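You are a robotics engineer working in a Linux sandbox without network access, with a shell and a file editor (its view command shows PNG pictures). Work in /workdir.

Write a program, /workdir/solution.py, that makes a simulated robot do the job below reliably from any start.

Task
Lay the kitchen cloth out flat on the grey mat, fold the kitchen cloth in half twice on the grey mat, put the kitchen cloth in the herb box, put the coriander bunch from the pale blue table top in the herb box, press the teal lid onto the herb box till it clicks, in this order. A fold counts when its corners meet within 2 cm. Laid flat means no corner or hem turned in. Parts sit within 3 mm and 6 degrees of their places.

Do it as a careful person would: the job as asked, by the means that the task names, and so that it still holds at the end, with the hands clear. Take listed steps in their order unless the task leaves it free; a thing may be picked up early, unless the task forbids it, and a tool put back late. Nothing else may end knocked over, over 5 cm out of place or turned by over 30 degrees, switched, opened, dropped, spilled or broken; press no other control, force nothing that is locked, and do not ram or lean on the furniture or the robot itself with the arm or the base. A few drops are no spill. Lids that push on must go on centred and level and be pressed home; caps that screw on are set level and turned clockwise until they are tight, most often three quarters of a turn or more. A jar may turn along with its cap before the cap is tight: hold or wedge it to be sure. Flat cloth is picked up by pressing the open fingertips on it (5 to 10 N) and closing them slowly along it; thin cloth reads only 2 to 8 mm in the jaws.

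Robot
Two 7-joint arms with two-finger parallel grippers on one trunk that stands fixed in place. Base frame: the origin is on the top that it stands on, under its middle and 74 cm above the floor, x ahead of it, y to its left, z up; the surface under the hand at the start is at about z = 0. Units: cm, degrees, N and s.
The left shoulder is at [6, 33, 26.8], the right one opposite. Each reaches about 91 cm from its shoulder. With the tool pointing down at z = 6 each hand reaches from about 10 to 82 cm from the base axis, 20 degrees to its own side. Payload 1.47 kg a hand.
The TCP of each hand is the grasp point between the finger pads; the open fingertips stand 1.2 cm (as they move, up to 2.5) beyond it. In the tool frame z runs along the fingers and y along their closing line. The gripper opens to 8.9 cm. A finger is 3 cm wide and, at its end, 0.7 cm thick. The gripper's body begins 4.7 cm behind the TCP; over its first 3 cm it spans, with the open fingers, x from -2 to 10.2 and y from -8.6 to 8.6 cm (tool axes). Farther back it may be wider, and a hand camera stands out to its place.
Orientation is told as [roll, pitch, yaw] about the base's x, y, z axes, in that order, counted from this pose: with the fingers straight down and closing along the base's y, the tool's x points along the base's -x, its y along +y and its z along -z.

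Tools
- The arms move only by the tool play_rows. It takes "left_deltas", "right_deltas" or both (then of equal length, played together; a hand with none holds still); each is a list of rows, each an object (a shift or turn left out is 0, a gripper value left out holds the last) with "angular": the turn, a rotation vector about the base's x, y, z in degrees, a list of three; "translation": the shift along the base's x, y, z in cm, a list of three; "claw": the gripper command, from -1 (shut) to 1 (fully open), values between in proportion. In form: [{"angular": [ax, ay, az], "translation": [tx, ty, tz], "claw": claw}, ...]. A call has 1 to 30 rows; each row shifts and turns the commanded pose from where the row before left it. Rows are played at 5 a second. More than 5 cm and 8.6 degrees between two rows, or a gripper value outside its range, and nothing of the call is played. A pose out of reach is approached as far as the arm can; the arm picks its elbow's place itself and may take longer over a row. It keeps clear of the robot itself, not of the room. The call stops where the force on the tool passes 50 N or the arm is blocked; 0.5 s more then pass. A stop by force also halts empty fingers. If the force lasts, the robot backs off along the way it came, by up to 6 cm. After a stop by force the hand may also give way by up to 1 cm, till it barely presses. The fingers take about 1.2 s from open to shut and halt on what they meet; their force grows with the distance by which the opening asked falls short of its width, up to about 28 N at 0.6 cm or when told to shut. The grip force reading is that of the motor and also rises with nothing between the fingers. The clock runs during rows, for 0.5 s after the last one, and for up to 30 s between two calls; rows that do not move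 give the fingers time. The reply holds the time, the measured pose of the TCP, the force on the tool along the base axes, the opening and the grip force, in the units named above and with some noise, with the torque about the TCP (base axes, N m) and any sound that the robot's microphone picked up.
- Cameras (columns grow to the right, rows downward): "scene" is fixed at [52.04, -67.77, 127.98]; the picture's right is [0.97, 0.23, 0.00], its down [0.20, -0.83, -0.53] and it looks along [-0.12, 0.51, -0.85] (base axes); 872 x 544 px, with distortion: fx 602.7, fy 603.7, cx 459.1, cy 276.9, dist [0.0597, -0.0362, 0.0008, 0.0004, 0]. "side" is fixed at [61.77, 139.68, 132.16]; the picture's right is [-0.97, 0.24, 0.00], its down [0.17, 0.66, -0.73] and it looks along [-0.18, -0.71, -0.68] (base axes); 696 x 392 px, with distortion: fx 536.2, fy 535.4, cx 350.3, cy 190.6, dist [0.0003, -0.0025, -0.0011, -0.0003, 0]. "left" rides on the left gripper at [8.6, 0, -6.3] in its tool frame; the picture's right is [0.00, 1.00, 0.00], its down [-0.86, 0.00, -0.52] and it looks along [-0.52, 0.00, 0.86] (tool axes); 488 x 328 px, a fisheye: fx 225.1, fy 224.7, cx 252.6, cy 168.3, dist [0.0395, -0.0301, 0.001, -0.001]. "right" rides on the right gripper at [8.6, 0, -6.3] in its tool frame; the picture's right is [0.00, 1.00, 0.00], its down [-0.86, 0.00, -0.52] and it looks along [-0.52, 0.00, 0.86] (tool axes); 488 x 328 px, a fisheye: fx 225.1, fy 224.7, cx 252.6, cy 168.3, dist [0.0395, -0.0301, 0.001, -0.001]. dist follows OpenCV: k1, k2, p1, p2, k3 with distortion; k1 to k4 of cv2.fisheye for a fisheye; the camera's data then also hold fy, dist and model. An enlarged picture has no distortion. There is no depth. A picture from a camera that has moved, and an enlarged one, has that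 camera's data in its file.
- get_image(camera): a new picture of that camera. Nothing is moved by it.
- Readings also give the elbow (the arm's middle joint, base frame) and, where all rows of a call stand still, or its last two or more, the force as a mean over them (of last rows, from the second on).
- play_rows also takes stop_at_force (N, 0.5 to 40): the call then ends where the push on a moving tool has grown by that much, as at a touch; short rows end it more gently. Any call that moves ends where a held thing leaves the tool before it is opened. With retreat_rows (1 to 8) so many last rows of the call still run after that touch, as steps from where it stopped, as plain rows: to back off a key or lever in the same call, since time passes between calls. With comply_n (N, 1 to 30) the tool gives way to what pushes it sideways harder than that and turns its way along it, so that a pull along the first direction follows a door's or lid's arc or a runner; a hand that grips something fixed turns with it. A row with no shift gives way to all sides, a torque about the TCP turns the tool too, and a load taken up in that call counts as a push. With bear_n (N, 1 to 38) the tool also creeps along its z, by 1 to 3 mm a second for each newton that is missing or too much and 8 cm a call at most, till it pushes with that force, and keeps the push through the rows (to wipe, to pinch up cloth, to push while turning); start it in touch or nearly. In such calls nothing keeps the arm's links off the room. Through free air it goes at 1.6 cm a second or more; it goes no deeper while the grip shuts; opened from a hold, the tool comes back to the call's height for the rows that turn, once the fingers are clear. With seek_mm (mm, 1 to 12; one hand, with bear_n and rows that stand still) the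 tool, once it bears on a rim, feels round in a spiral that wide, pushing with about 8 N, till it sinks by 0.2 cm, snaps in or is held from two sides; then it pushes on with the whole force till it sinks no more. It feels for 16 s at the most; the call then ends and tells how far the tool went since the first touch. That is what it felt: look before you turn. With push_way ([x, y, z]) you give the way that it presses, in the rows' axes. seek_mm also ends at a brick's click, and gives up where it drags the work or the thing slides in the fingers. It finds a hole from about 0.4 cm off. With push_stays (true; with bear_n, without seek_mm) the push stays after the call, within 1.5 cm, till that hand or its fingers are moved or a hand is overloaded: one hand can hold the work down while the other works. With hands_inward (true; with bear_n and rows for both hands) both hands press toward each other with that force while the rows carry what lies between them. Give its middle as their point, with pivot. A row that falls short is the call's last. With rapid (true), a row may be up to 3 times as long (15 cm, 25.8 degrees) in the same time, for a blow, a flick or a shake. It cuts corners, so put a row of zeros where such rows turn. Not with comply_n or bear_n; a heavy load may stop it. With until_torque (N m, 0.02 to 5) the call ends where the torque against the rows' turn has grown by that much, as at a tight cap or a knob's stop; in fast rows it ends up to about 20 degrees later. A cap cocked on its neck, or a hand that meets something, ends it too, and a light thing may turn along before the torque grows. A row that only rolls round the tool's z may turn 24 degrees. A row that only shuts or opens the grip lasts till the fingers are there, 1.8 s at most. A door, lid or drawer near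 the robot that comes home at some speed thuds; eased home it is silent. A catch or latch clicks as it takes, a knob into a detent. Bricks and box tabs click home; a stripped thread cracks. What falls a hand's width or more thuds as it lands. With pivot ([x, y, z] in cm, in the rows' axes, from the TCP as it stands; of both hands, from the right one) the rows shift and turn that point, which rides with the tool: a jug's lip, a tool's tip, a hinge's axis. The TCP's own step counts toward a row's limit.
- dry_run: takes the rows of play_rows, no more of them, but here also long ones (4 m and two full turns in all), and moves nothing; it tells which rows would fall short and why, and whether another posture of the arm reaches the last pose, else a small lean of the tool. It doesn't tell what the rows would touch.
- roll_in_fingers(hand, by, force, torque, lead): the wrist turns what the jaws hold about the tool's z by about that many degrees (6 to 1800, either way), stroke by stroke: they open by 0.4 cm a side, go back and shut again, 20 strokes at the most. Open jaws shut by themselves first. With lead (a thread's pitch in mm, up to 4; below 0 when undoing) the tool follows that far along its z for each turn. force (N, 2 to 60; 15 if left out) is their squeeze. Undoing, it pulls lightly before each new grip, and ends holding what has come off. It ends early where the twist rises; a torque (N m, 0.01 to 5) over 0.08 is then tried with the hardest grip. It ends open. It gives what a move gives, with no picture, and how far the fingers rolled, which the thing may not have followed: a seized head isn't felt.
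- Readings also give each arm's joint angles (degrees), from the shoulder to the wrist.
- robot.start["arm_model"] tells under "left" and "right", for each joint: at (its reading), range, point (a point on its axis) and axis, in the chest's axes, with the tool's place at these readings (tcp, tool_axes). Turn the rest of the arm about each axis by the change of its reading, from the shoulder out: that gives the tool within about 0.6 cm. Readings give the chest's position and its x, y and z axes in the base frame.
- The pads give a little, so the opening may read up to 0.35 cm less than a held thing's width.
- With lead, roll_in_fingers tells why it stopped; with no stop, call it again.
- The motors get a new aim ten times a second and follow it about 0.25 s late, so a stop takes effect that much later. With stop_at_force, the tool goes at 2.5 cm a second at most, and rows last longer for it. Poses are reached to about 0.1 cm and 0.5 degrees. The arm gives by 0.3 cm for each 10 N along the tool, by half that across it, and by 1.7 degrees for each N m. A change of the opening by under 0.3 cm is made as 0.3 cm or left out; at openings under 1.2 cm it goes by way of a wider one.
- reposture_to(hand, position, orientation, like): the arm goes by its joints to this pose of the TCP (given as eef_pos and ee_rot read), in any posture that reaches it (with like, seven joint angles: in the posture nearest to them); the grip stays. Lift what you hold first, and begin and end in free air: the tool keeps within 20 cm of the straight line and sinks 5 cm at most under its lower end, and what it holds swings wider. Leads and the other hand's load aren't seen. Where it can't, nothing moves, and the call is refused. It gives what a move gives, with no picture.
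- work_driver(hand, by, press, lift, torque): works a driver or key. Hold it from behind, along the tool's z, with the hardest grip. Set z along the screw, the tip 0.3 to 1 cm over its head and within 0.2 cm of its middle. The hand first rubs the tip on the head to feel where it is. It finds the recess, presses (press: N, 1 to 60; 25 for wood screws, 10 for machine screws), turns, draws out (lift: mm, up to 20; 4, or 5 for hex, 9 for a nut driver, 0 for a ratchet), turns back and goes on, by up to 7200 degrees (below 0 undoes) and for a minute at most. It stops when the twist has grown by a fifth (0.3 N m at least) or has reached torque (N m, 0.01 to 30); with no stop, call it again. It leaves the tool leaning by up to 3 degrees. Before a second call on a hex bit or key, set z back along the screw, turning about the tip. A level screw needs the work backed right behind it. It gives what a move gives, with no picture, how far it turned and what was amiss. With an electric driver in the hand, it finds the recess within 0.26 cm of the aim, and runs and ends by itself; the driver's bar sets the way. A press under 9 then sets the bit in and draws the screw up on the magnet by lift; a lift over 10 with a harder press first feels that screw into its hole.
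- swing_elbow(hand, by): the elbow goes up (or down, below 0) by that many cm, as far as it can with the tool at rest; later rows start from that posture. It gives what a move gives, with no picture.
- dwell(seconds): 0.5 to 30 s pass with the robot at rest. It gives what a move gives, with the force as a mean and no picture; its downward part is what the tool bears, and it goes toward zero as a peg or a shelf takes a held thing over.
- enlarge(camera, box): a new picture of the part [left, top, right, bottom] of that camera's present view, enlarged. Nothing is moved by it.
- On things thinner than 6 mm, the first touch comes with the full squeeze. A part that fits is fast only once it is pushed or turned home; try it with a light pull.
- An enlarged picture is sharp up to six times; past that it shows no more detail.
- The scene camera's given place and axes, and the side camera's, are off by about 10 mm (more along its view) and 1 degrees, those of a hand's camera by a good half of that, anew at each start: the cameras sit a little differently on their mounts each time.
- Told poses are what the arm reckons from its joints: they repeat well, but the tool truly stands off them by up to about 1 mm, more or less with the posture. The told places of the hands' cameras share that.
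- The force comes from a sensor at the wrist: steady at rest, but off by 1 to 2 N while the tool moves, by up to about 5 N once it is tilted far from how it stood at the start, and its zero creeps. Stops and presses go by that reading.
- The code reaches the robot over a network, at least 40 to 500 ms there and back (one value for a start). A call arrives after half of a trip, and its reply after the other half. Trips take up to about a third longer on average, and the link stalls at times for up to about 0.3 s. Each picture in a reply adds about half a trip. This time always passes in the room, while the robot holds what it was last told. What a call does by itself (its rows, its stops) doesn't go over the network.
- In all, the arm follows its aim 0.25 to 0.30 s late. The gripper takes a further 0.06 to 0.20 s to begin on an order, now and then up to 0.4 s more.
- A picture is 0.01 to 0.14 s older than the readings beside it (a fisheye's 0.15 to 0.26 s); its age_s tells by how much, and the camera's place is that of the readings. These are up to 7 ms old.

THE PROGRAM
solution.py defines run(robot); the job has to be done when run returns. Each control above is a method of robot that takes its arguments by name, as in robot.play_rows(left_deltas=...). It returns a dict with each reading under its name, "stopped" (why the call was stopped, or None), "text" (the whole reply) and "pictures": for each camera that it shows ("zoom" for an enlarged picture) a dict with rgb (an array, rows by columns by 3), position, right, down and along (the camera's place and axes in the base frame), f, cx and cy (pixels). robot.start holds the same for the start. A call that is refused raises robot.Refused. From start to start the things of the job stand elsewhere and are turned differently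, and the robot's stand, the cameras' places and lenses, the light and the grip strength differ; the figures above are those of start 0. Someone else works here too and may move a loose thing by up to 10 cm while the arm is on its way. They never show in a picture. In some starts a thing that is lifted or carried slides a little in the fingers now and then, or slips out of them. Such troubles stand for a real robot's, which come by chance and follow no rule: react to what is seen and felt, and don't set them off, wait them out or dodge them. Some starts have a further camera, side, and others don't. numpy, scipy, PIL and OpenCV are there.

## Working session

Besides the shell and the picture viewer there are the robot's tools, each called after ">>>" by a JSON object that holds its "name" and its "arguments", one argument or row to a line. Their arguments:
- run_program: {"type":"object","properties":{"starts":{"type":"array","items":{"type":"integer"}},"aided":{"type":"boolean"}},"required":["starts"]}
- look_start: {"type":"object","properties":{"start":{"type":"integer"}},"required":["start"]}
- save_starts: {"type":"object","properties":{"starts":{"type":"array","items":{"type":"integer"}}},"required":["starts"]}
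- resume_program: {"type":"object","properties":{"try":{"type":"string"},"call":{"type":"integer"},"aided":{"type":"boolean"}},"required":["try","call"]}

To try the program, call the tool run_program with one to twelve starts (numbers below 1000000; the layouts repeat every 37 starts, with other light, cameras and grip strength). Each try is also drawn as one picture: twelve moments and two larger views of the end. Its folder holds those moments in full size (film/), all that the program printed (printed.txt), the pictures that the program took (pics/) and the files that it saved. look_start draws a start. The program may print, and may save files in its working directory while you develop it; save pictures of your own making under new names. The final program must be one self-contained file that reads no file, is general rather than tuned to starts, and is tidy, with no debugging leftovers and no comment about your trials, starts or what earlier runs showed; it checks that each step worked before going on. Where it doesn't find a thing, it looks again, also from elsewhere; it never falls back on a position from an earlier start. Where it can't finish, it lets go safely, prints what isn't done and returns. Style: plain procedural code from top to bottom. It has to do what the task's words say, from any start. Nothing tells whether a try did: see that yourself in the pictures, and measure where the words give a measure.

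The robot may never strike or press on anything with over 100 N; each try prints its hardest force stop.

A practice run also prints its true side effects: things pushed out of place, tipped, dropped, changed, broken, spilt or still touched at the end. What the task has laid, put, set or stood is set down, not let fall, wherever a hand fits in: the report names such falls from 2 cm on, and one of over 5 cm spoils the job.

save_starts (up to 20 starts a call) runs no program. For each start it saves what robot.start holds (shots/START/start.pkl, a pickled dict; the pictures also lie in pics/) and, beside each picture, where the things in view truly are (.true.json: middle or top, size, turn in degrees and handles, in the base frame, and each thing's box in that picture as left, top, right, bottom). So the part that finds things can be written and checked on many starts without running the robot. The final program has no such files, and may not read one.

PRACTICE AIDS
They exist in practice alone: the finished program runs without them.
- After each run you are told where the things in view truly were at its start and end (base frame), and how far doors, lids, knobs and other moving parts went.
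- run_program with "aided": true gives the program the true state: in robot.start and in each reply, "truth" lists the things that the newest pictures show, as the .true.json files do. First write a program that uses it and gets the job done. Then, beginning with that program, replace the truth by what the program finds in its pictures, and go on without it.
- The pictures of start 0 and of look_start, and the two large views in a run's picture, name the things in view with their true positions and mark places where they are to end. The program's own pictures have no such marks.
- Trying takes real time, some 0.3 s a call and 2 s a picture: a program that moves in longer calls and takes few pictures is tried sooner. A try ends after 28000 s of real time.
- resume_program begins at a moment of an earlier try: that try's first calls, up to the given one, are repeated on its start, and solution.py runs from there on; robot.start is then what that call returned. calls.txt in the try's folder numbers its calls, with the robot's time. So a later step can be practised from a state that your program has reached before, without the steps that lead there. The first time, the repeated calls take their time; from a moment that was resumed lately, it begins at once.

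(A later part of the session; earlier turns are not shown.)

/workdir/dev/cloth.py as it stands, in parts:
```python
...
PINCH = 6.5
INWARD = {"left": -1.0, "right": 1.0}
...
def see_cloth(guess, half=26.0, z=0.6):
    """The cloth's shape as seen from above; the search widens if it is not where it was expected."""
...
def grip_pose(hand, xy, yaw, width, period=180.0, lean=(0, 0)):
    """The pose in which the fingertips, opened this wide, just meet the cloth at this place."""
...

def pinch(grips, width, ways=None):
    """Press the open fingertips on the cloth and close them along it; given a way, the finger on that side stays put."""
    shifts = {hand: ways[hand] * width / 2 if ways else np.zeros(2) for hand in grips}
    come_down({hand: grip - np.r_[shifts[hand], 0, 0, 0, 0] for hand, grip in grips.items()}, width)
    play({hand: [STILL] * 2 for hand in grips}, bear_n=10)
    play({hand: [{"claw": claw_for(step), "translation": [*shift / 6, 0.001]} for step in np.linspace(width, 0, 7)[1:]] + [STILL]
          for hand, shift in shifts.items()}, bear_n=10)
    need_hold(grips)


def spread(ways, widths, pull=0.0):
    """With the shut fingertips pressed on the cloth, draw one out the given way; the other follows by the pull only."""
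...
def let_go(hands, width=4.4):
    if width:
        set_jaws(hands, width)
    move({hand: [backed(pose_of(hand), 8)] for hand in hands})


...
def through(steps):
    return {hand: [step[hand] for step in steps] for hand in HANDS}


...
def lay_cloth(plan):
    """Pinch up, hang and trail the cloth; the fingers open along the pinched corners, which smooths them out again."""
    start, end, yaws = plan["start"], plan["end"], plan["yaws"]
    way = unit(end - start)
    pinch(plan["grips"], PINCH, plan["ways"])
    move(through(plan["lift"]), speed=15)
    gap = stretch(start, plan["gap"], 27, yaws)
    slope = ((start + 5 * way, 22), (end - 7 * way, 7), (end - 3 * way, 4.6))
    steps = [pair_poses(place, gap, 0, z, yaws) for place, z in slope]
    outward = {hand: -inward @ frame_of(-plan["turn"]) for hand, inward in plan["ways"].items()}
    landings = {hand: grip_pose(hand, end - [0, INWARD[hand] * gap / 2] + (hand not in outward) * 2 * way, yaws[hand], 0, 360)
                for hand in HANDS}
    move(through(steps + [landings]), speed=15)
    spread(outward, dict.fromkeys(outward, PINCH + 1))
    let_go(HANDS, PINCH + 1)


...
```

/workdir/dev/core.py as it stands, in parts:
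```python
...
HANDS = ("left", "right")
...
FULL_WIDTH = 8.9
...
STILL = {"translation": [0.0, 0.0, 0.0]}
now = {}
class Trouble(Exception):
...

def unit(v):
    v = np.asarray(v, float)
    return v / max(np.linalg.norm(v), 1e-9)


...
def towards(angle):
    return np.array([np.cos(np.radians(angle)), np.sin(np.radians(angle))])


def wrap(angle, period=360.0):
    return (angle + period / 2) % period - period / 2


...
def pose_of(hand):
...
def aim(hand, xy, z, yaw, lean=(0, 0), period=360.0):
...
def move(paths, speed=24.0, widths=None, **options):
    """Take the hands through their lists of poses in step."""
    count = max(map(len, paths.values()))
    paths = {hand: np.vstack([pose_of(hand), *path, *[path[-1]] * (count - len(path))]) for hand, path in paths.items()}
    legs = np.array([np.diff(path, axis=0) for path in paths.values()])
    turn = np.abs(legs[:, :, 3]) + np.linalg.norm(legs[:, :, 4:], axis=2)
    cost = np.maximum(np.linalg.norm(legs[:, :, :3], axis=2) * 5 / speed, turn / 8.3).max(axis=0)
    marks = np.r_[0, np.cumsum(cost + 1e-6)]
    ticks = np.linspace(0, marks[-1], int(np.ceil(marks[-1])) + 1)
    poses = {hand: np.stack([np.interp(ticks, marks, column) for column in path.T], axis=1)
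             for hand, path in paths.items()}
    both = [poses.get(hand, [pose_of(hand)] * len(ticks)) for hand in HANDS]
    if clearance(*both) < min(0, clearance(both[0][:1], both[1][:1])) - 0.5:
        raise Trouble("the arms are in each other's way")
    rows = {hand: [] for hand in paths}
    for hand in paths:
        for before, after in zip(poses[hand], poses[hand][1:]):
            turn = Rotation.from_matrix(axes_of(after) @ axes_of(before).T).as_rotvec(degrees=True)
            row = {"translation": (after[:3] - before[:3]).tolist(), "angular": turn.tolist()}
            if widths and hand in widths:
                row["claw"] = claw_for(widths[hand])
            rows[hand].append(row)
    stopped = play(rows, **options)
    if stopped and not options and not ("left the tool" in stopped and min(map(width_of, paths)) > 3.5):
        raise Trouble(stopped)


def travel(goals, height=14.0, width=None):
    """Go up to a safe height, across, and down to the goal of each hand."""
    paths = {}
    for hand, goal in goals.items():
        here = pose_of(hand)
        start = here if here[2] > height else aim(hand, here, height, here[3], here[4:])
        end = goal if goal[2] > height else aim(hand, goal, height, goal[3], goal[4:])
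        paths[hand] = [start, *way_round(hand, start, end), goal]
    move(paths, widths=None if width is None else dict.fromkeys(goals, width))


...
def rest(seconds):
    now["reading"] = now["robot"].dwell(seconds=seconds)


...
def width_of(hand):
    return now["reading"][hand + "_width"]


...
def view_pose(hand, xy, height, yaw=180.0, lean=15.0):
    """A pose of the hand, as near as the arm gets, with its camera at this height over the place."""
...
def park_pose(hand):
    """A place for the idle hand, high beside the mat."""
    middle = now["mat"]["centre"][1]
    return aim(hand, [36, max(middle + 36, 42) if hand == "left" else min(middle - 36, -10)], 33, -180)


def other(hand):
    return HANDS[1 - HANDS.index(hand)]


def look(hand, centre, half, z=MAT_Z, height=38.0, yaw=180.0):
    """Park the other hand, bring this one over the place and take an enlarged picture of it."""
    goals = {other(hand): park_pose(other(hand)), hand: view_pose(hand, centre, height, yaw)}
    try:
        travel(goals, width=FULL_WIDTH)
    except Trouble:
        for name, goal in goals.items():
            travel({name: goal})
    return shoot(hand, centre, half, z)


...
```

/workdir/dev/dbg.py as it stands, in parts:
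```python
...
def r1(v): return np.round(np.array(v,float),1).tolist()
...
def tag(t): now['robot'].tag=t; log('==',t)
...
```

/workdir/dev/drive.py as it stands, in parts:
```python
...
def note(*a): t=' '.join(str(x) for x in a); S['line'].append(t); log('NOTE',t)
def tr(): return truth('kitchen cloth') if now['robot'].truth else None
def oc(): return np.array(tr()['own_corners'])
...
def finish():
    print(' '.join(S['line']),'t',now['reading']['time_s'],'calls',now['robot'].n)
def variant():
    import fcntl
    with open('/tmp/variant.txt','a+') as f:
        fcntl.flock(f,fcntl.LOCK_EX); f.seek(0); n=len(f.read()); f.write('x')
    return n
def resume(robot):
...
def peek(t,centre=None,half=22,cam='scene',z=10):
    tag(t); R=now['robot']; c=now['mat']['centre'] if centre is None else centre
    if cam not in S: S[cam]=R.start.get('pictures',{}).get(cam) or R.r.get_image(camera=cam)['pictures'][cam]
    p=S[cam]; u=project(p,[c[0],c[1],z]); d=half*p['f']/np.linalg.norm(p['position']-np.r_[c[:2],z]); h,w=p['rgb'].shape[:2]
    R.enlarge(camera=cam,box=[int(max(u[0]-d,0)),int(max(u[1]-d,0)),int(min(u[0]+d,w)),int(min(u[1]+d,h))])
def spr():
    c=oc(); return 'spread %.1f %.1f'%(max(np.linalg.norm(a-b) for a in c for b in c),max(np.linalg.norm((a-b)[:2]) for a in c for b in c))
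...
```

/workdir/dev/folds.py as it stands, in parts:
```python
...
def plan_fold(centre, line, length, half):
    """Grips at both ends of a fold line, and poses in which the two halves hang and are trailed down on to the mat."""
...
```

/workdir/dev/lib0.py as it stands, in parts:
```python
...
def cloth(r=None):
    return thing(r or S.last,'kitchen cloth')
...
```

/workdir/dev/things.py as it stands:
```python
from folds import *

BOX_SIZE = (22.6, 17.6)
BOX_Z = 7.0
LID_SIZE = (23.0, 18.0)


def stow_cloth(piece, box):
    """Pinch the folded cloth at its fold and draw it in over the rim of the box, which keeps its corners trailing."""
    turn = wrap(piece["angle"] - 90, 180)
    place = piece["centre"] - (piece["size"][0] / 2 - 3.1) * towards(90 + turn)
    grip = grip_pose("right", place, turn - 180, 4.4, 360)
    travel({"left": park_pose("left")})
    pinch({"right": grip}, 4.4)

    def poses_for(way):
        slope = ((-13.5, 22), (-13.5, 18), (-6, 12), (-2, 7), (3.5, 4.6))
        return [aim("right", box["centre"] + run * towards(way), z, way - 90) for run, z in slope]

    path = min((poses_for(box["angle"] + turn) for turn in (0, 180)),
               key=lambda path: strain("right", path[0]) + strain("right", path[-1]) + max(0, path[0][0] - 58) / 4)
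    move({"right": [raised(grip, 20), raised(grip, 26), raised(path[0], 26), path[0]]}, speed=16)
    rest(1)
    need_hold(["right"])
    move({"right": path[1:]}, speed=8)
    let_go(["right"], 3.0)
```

View /tmp/m.png

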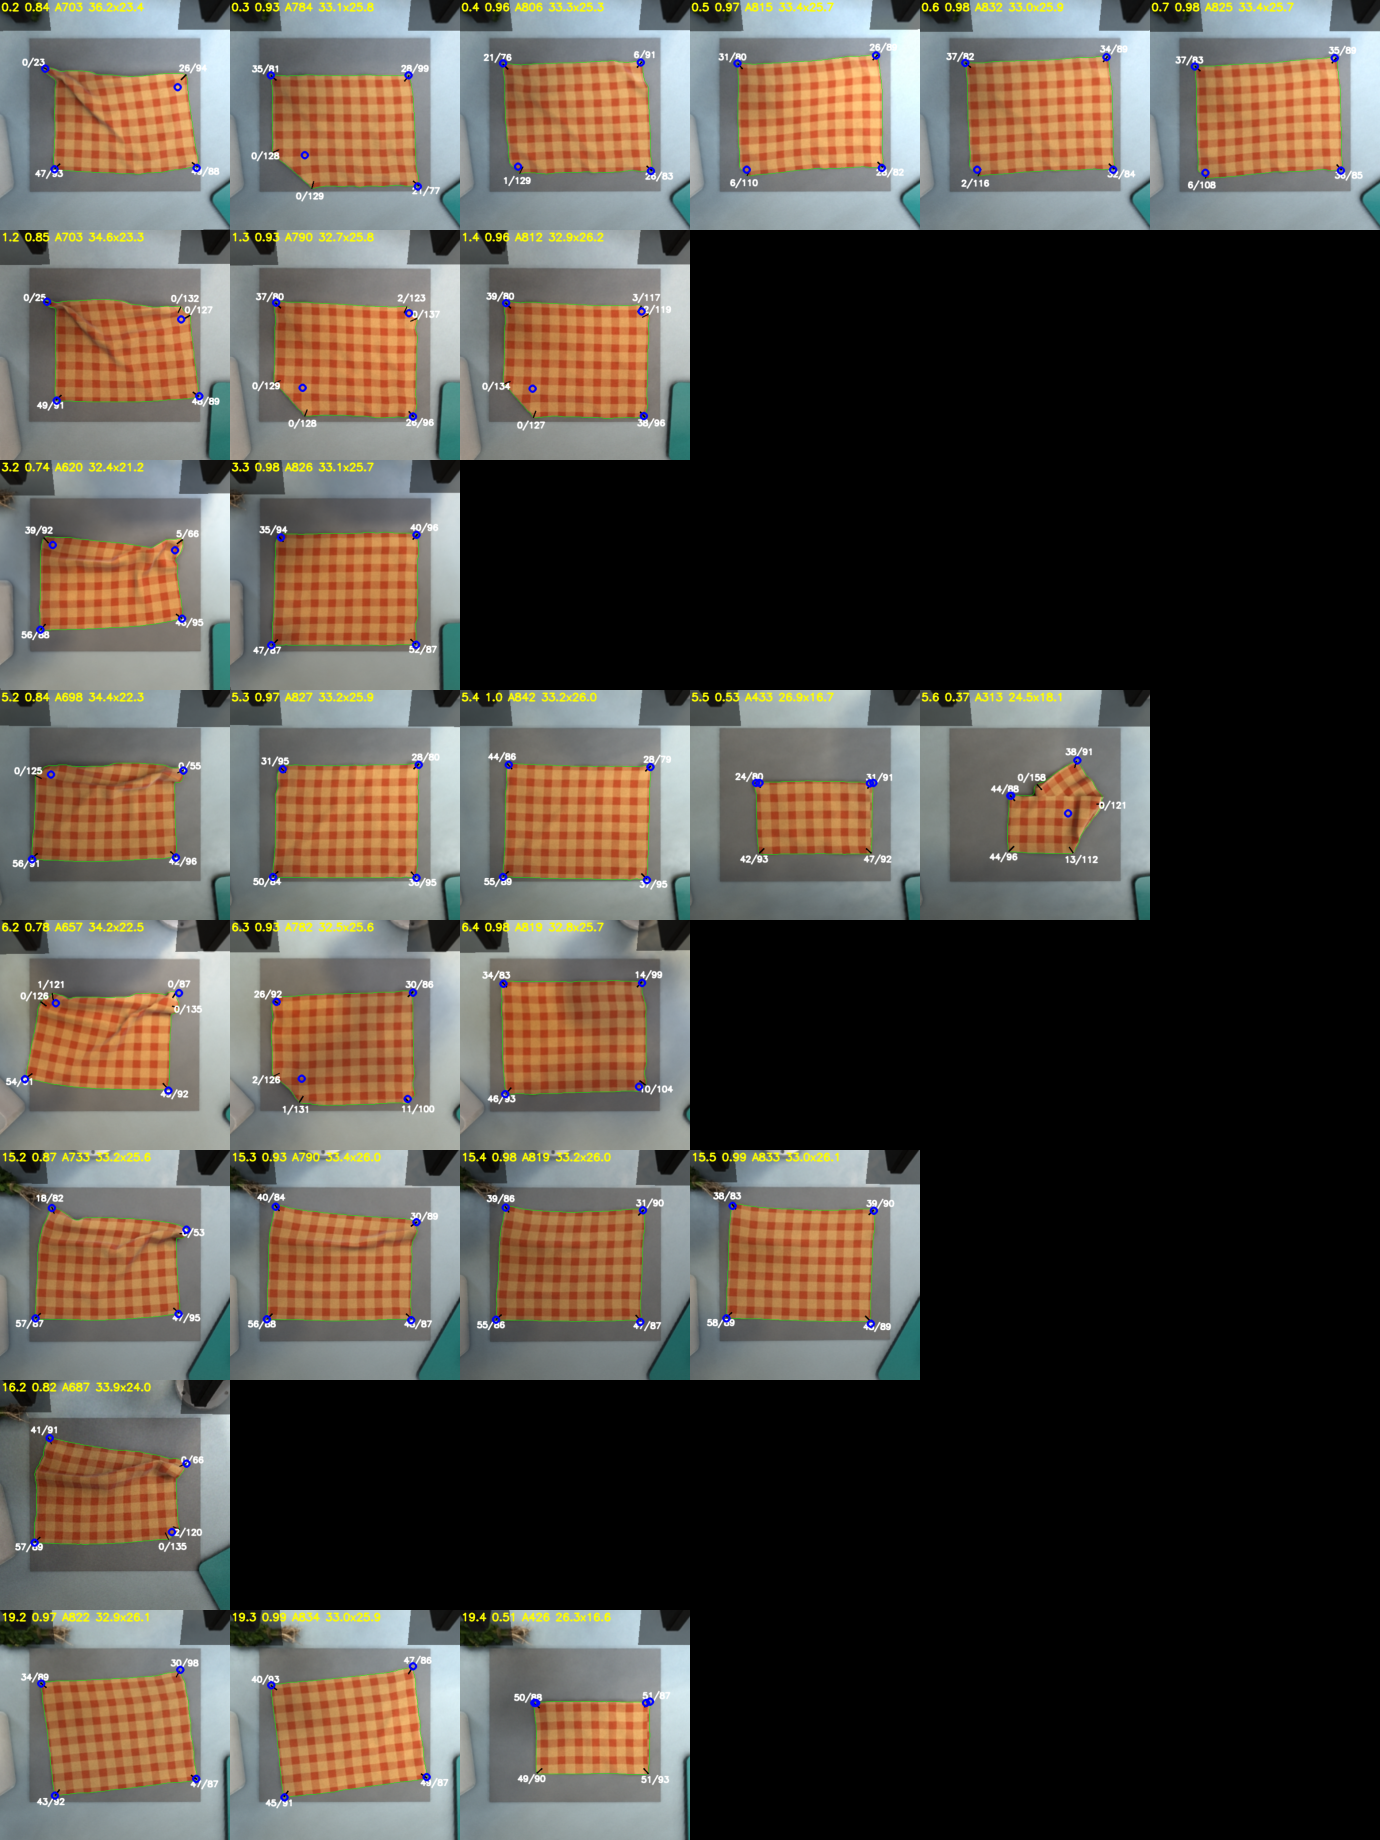

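```bash
cd /workdir; cp solution.py dev/batch.py; python - <<'E'
s=open('/workdir/dev/core.py').read()
def rep(a,b):
    global s
    assert s.count(a)==1,a
    s=s.replace(a,b)
rep('''def unit(v):''','''class Clash(Trouble):
    pass


def unit(v):''')
rep('''raise Trouble("the arms are in each other's way")''','''raise Clash("the arms are in each other's way")''')
rep('''    if stopped and not options and not ("left the tool" in stopped and min(map(width_of, paths)) > 3.5):
        raise Trouble(stopped)
''','''    if stopped and "left the tool" in stopped and count == 1:
        move({hand: path[-1:] for hand, path in paths.items()}, speed, widths, **options)
    elif stopped and not options:
        raise Trouble(stopped)
''')
rep('''    move(paths, widths=None if width is None else dict.fromkeys(goals, width))
''','''    widths = None if width is None else dict.fromkeys(goals, width)
    for first in (paths, *({hand: path} for hand, path in paths.items())):
        try:
            move(first, widths=widths)
        except Clash:
            continue
        for hand in paths.keys() - first.keys():
            move({hand: paths[hand]}, widths=widths)
        return
    raise Clash("the arms are in each other's way")
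''')
rep('''    goals = {other(hand): park_pose(other(hand)), hand: view_pose(hand, centre, height, yaw)}
    try:
        travel(goals, width=FULL_WIDTH)
    except Trouble:
        for name, goal in goals.items():
            travel({name: goal})
''','''    travel({other(hand): park_pose(other(hand)), hand: view_pose(hand, centre, height, yaw)}, width=FULL_WIDTH)
''')
open('/workdir/dev/core.py','w').write(s)
s=open('/workdir/dev/cloth.py').read()
rep('def pinch(grips, width, ways=None):','def pinch(grips, width, ways=None, shut=0.0):')
rep('np.linspace(width, 0, 7)[1:]] + [STILL]','np.linspace(width, shut, 7)[1:]] + [STILL]')
rep('''    landings = {hand: grip_pose(hand, end - [0, INWARD[hand] * gap / 2] + (hand not in outward) * 2 * way, yaws[hand], 0, 360)
                for hand in HANDS}
    move(through(steps + [landings]), speed=15)
    spread(outward, dict.fromkeys(outward, PINCH + 1))
''','''    places = {hand: end - [0, INWARD[hand] * gap / 2] + (hand not in outward) * 2 * way for hand in HANDS}
    steps.append({hand: aim(hand, places[hand], 5.2, yaws[hand]) for hand in HANDS})
    steps.append({hand: grip_pose(hand, places[hand] - 2 * outward.get(hand, np.zeros(2)), yaws[hand], 0, 360) for hand in HANDS})
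    move(through(steps), speed=15)
    spread(outward, dict.fromkeys(outward, PINCH + 1), 1.5)
''')
rep('''(end - 7 * way, 7), (end - 3 * way, 4.6))''','''(end - 7 * way, 7.5))''')
open('/workdir/dev/cloth.py','w').write(s)
E
cat > solution.py <<'E'
import sys; sys.path.insert(0,'/workdir/dev')
from drive import *
def run(robot):
    m=resume(robot); v=variant(); W,shut=[(6.4,0),(4.4,.45),(6.4,.45)][v%3]; note(W,shut)
    box=cloth.see_cloth(m)['box']; line=wrap(box['angle']-90,180); L=box['size'][1]
    g,lift,down=folds.plan_fold(box['centre'],line,L,box['size'][0]/2)
    g={h:grip_pose(h,box['centre']-INWARD[h]*(L-3.2)/2*towards(line),line-180,W,360,g[h][4:]) for h in HANDS}
    cloth.pinch(g,W,None,shut); w=lambda:note([width_of(h) for h in HANDS],[now['reading'][h+'_gripper_force'] for h in HANDS])
    rest(1); w(); peek('w',box['centre'],12,z=2)
    move(through(lift[:1]),speed=8); w(); move(through(lift[1:]),speed=12); rest(1); w(); note(r1(oc()-pose_of('right')[:3]))
    move(through(down),speed=14); let_go(HANDS,1.8); tag('w'); sh=cloth.see_cloth(m); note(spr(),r1(oc()-oc().mean(0)),r1(sh['box']['size']),tr()['top_z']); finish()
E
rm -f /tmp/variant.txt
```

```text
(no output)
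```

>>> {"name": "resume_program", "arguments": {
  "try": "099_start5",
  "call": 133,
  "aided": true
}}

```text
start 5: the program ran to its end; ended at 375 s after 20 calls; force stops 0; side effects: none; picture: runs/100_start5/film.png
truly, at the start (base frame, cm): kitchen cloth middle [21.6, 44.0, 1.8], its own corners [[18.4, 34.1, 0.3], [28.0, 36.6, 0.1], [23.1, 52.3, 0.2], [15.6, 43.4, 0.3]], 26% lying open; grey mat top [36.4, 8.0, 0.3], turned -90.0 degrees; herb box top [50.5, -28.6, 0.4], turned -165.0 degrees; coriander bunch middle [24.8, -31.5, 1.7], turned -65.0 degrees; herb box middle [50.5, -28.6, 3.5], turned -165.0 degrees; herb box lid middle [60.4, 42.6, 1.8], turned 97.0 degrees; rack post middle [40.4, -45.0, 10.1], turned -90.0 degrees; rack post middle [34.4, -45.0, 10.1], turned -90.0 degrees; rack post middle [28.4, -45.0, 10.1], turned -90.0 degrees
truly, at the end (base frame, cm): kitchen cloth middle [40.4, 11.2, 0.8], its own corners [[30.4, 8.6, 0.4], [32.3, 9.6, 0.8], [34.0, 3.5, 0.5], [36.7, 1.9, 0.4]], 31% lying open; grey mat top [36.4, 8.0, 0.3], turned -90.0 degrees; herb box top [50.5, -28.6, 0.4], turned -165.0 degrees; coriander bunch middle [24.8, -31.5, 1.7], turned -65.0 degrees; herb box middle [50.5, -28.6, 3.5], turned -165.0 degrees; herb box lid middle [60.4, 42.6, 1.8], turned 97.0 degrees; rack post middle [34.4, -45.0, 10.1], turned -90.0 degrees; rack post middle [40.4, -45.0, 10.1], turned -90.0 degrees; rack post middle [28.4, -45.0, 10.1], turned -90.0 degrees; rack post middle [22.4, -45.0, 10.1], turned -90.0 degrees; post holder middle [31.4, -45.0, 1.8], turned -90.0 degrees; yellow basket middle [33.4, -59.5, 3.1], turned 0.0 degrees
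6.4 0 [0.53] lean15 p 0.44 1.18 [0.44, 1.18] [27.8, 22.7] [0.41, 1.15] [28.1, 21.9] [0.41, 1.04] [28.1, 19.6] [[0.3, 6.7, -17.2], [0.4, 6.8, -17.2], [1.5, 0.4, -13.9], [-0.5, -0.6, -12.0]] [0.31] spread 9.2 9.2 [[-2.9, 2.7, -0.1], [-1.0, 3.7, 0.3], [0.7, -2.4, -0.0], [3.4, -4.0, -0.1]] [16.9, 16.0] 3.1 t 374.3 calls 17
```

>>> {"name": "resume_program", "arguments": {
  "try": "099_start5",
  "call": 133,
  "aided": true
}}

```text
start 5: the program crashed; ended at 357 s after 14 calls; force stops 0; side effects: hb cloth is still touched; picture: runs/101_start5/film.png
truly, at the start (base frame, cm): kitchen cloth middle [21.6, 44.0, 1.8], its own corners [[18.4, 34.1, 0.3], [28.0, 36.6, 0.1], [23.1, 52.3, 0.2], [15.6, 43.4, 0.3]], 26% lying open; grey mat top [36.4, 8.0, 0.3], turned -90.0 degrees; herb box top [50.5, -28.6, 0.4], turned -165.0 degrees; coriander bunch middle [24.8, -31.5, 1.7], turned -65.0 degrees; herb box middle [50.5, -28.6, 3.5], turned -165.0 degrees; herb box lid middle [60.4, 42.6, 1.8], turned 97.0 degrees; rack post middle [40.4, -45.0, 10.1], turned -90.0 degrees; rack post middle [34.4, -45.0, 10.1], turned -90.0 degrees; rack post middle [28.4, -45.0, 10.1], turned -90.0 degrees
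truly, at the end (base frame, cm): kitchen cloth middle [41.1, 10.7, 6.8], its own corners [[37.7, 16.4, 0.4], [39.3, 5.8, 0.4], [38.9, 5.4, 0.4], [36.7, 15.4, 0.5]], 15% lying open; grey mat top [36.4, 8.0, 0.3], turned -90.0 degrees; herb box top [50.5, -28.6, 0.4], turned -165.0 degrees; coriander bunch middle [24.8, -31.5, 1.7], turned -65.0 degrees; herb box middle [50.5, -28.6, 3.5], turned -165.0 degrees; herb box lid middle [60.4, 42.6, 1.8], turned 97.0 degrees
Traceback (most recent call last):
  File "solution.py", line 10, in run
    move(through(lift[:1]),speed=8); w(); move(through(lift[1:]),speed=12); rest(1); w(); note(r1(oc()-pose_of('right')[:3]))
                                          ~~~~^^^^^^^^^^^^^^^^^^^^^^^^^^^^
  File "/workdir/dev/core.py", line 156, in move
    raise Trouble(stopped)
core.Trouble: stopped in row 3 (right hand): the held thing left the tool; the commanded pose is now the measured one
```

>>> {"name": "resume_program", "arguments": {
  "try": "099_start5",
  "call": 133,
  "aided": true
}}

```text
start 5: the program ran to its end; ended at 374 s after 20 calls; force stops 0; side effects: none; picture: runs/102_start5/film.png
truly, at the start (base frame, cm): kitchen cloth middle [21.6, 44.0, 1.8], its own corners [[18.4, 34.1, 0.3], [28.0, 36.6, 0.1], [23.1, 52.3, 0.2], [15.6, 43.4, 0.3]], 26% lying open; grey mat top [36.4, 8.0, 0.3], turned -90.0 degrees; herb box top [50.5, -28.6, 0.4], turned -165.0 degrees; coriander bunch middle [24.8, -31.5, 1.7], turned -65.0 degrees; herb box middle [50.5, -28.6, 3.5], turned -165.0 degrees; herb box lid middle [60.4, 42.6, 1.8], turned 97.0 degrees; rack post middle [40.4, -45.0, 10.1], turned -90.0 degrees; rack post middle [34.4, -45.0, 10.1], turned -90.0 degrees; rack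 post middle [28.4, -45.0, 10.1], turned -90.0 degrees
truly, at the end (base frame, cm): kitchen cloth middle [39.7, 11.3, 1.3], its own corners [[28.8, 9.7, 0.4], [31.8, 12.6, 0.4], [34.2, 3.2, 0.4], [35.3, 2.0, 0.7]], 32% lying open; grey mat top [36.4, 8.0, 0.3], turned -90.0 degrees; herb box top [50.5, -28.6, 0.4], turned -165.0 degrees; coriander bunch middle [24.8, -31.5, 1.7], turned -65.0 degrees; herb box middle [50.5, -28.6, 3.5], turned -165.0 degrees; herb box lid middle [60.4, 42.6, 1.8], turned 97.0 degrees; rack post middle [34.4, -45.0, 10.1], turned -90.0 degrees; rack post middle [40.4, -45.0, 10.1], turned -90.0 degrees; rack post middle [28.4, -45.0, 10.1], turned -90.0 degrees; rack post middle [22.4, -45.0, 10.1], turned -90.0 degrees; post holder middle [31.4, -45.0, 1.8], turned -90.0 degrees; yellow basket middle [33.4, -59.5, 3.1], turned 0.0 degrees
6.4 0.45 [0.53] lean15 p 0.41 1.26 [0.41, 1.26] [4.4, 21.6] [0.41, 1.26] [4.5, 20.8] [0.41, 1.15] [3.9, 18.8] [[1.9, 5.3, -17.1], [0.6, 8.3, -16.8], [1.3, 0.6, -13.9], [0.2, -1.0, -12.3]] [0.32] spread 11.2 11.2 [[-3.7, 2.8, -0.1], [-0.7, 5.7, -0.1], [1.7, -3.7, -0.1], [2.8, -4.9, 0.2]] [17.3, 16.9] 3.3 t 373.8 calls 17
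```

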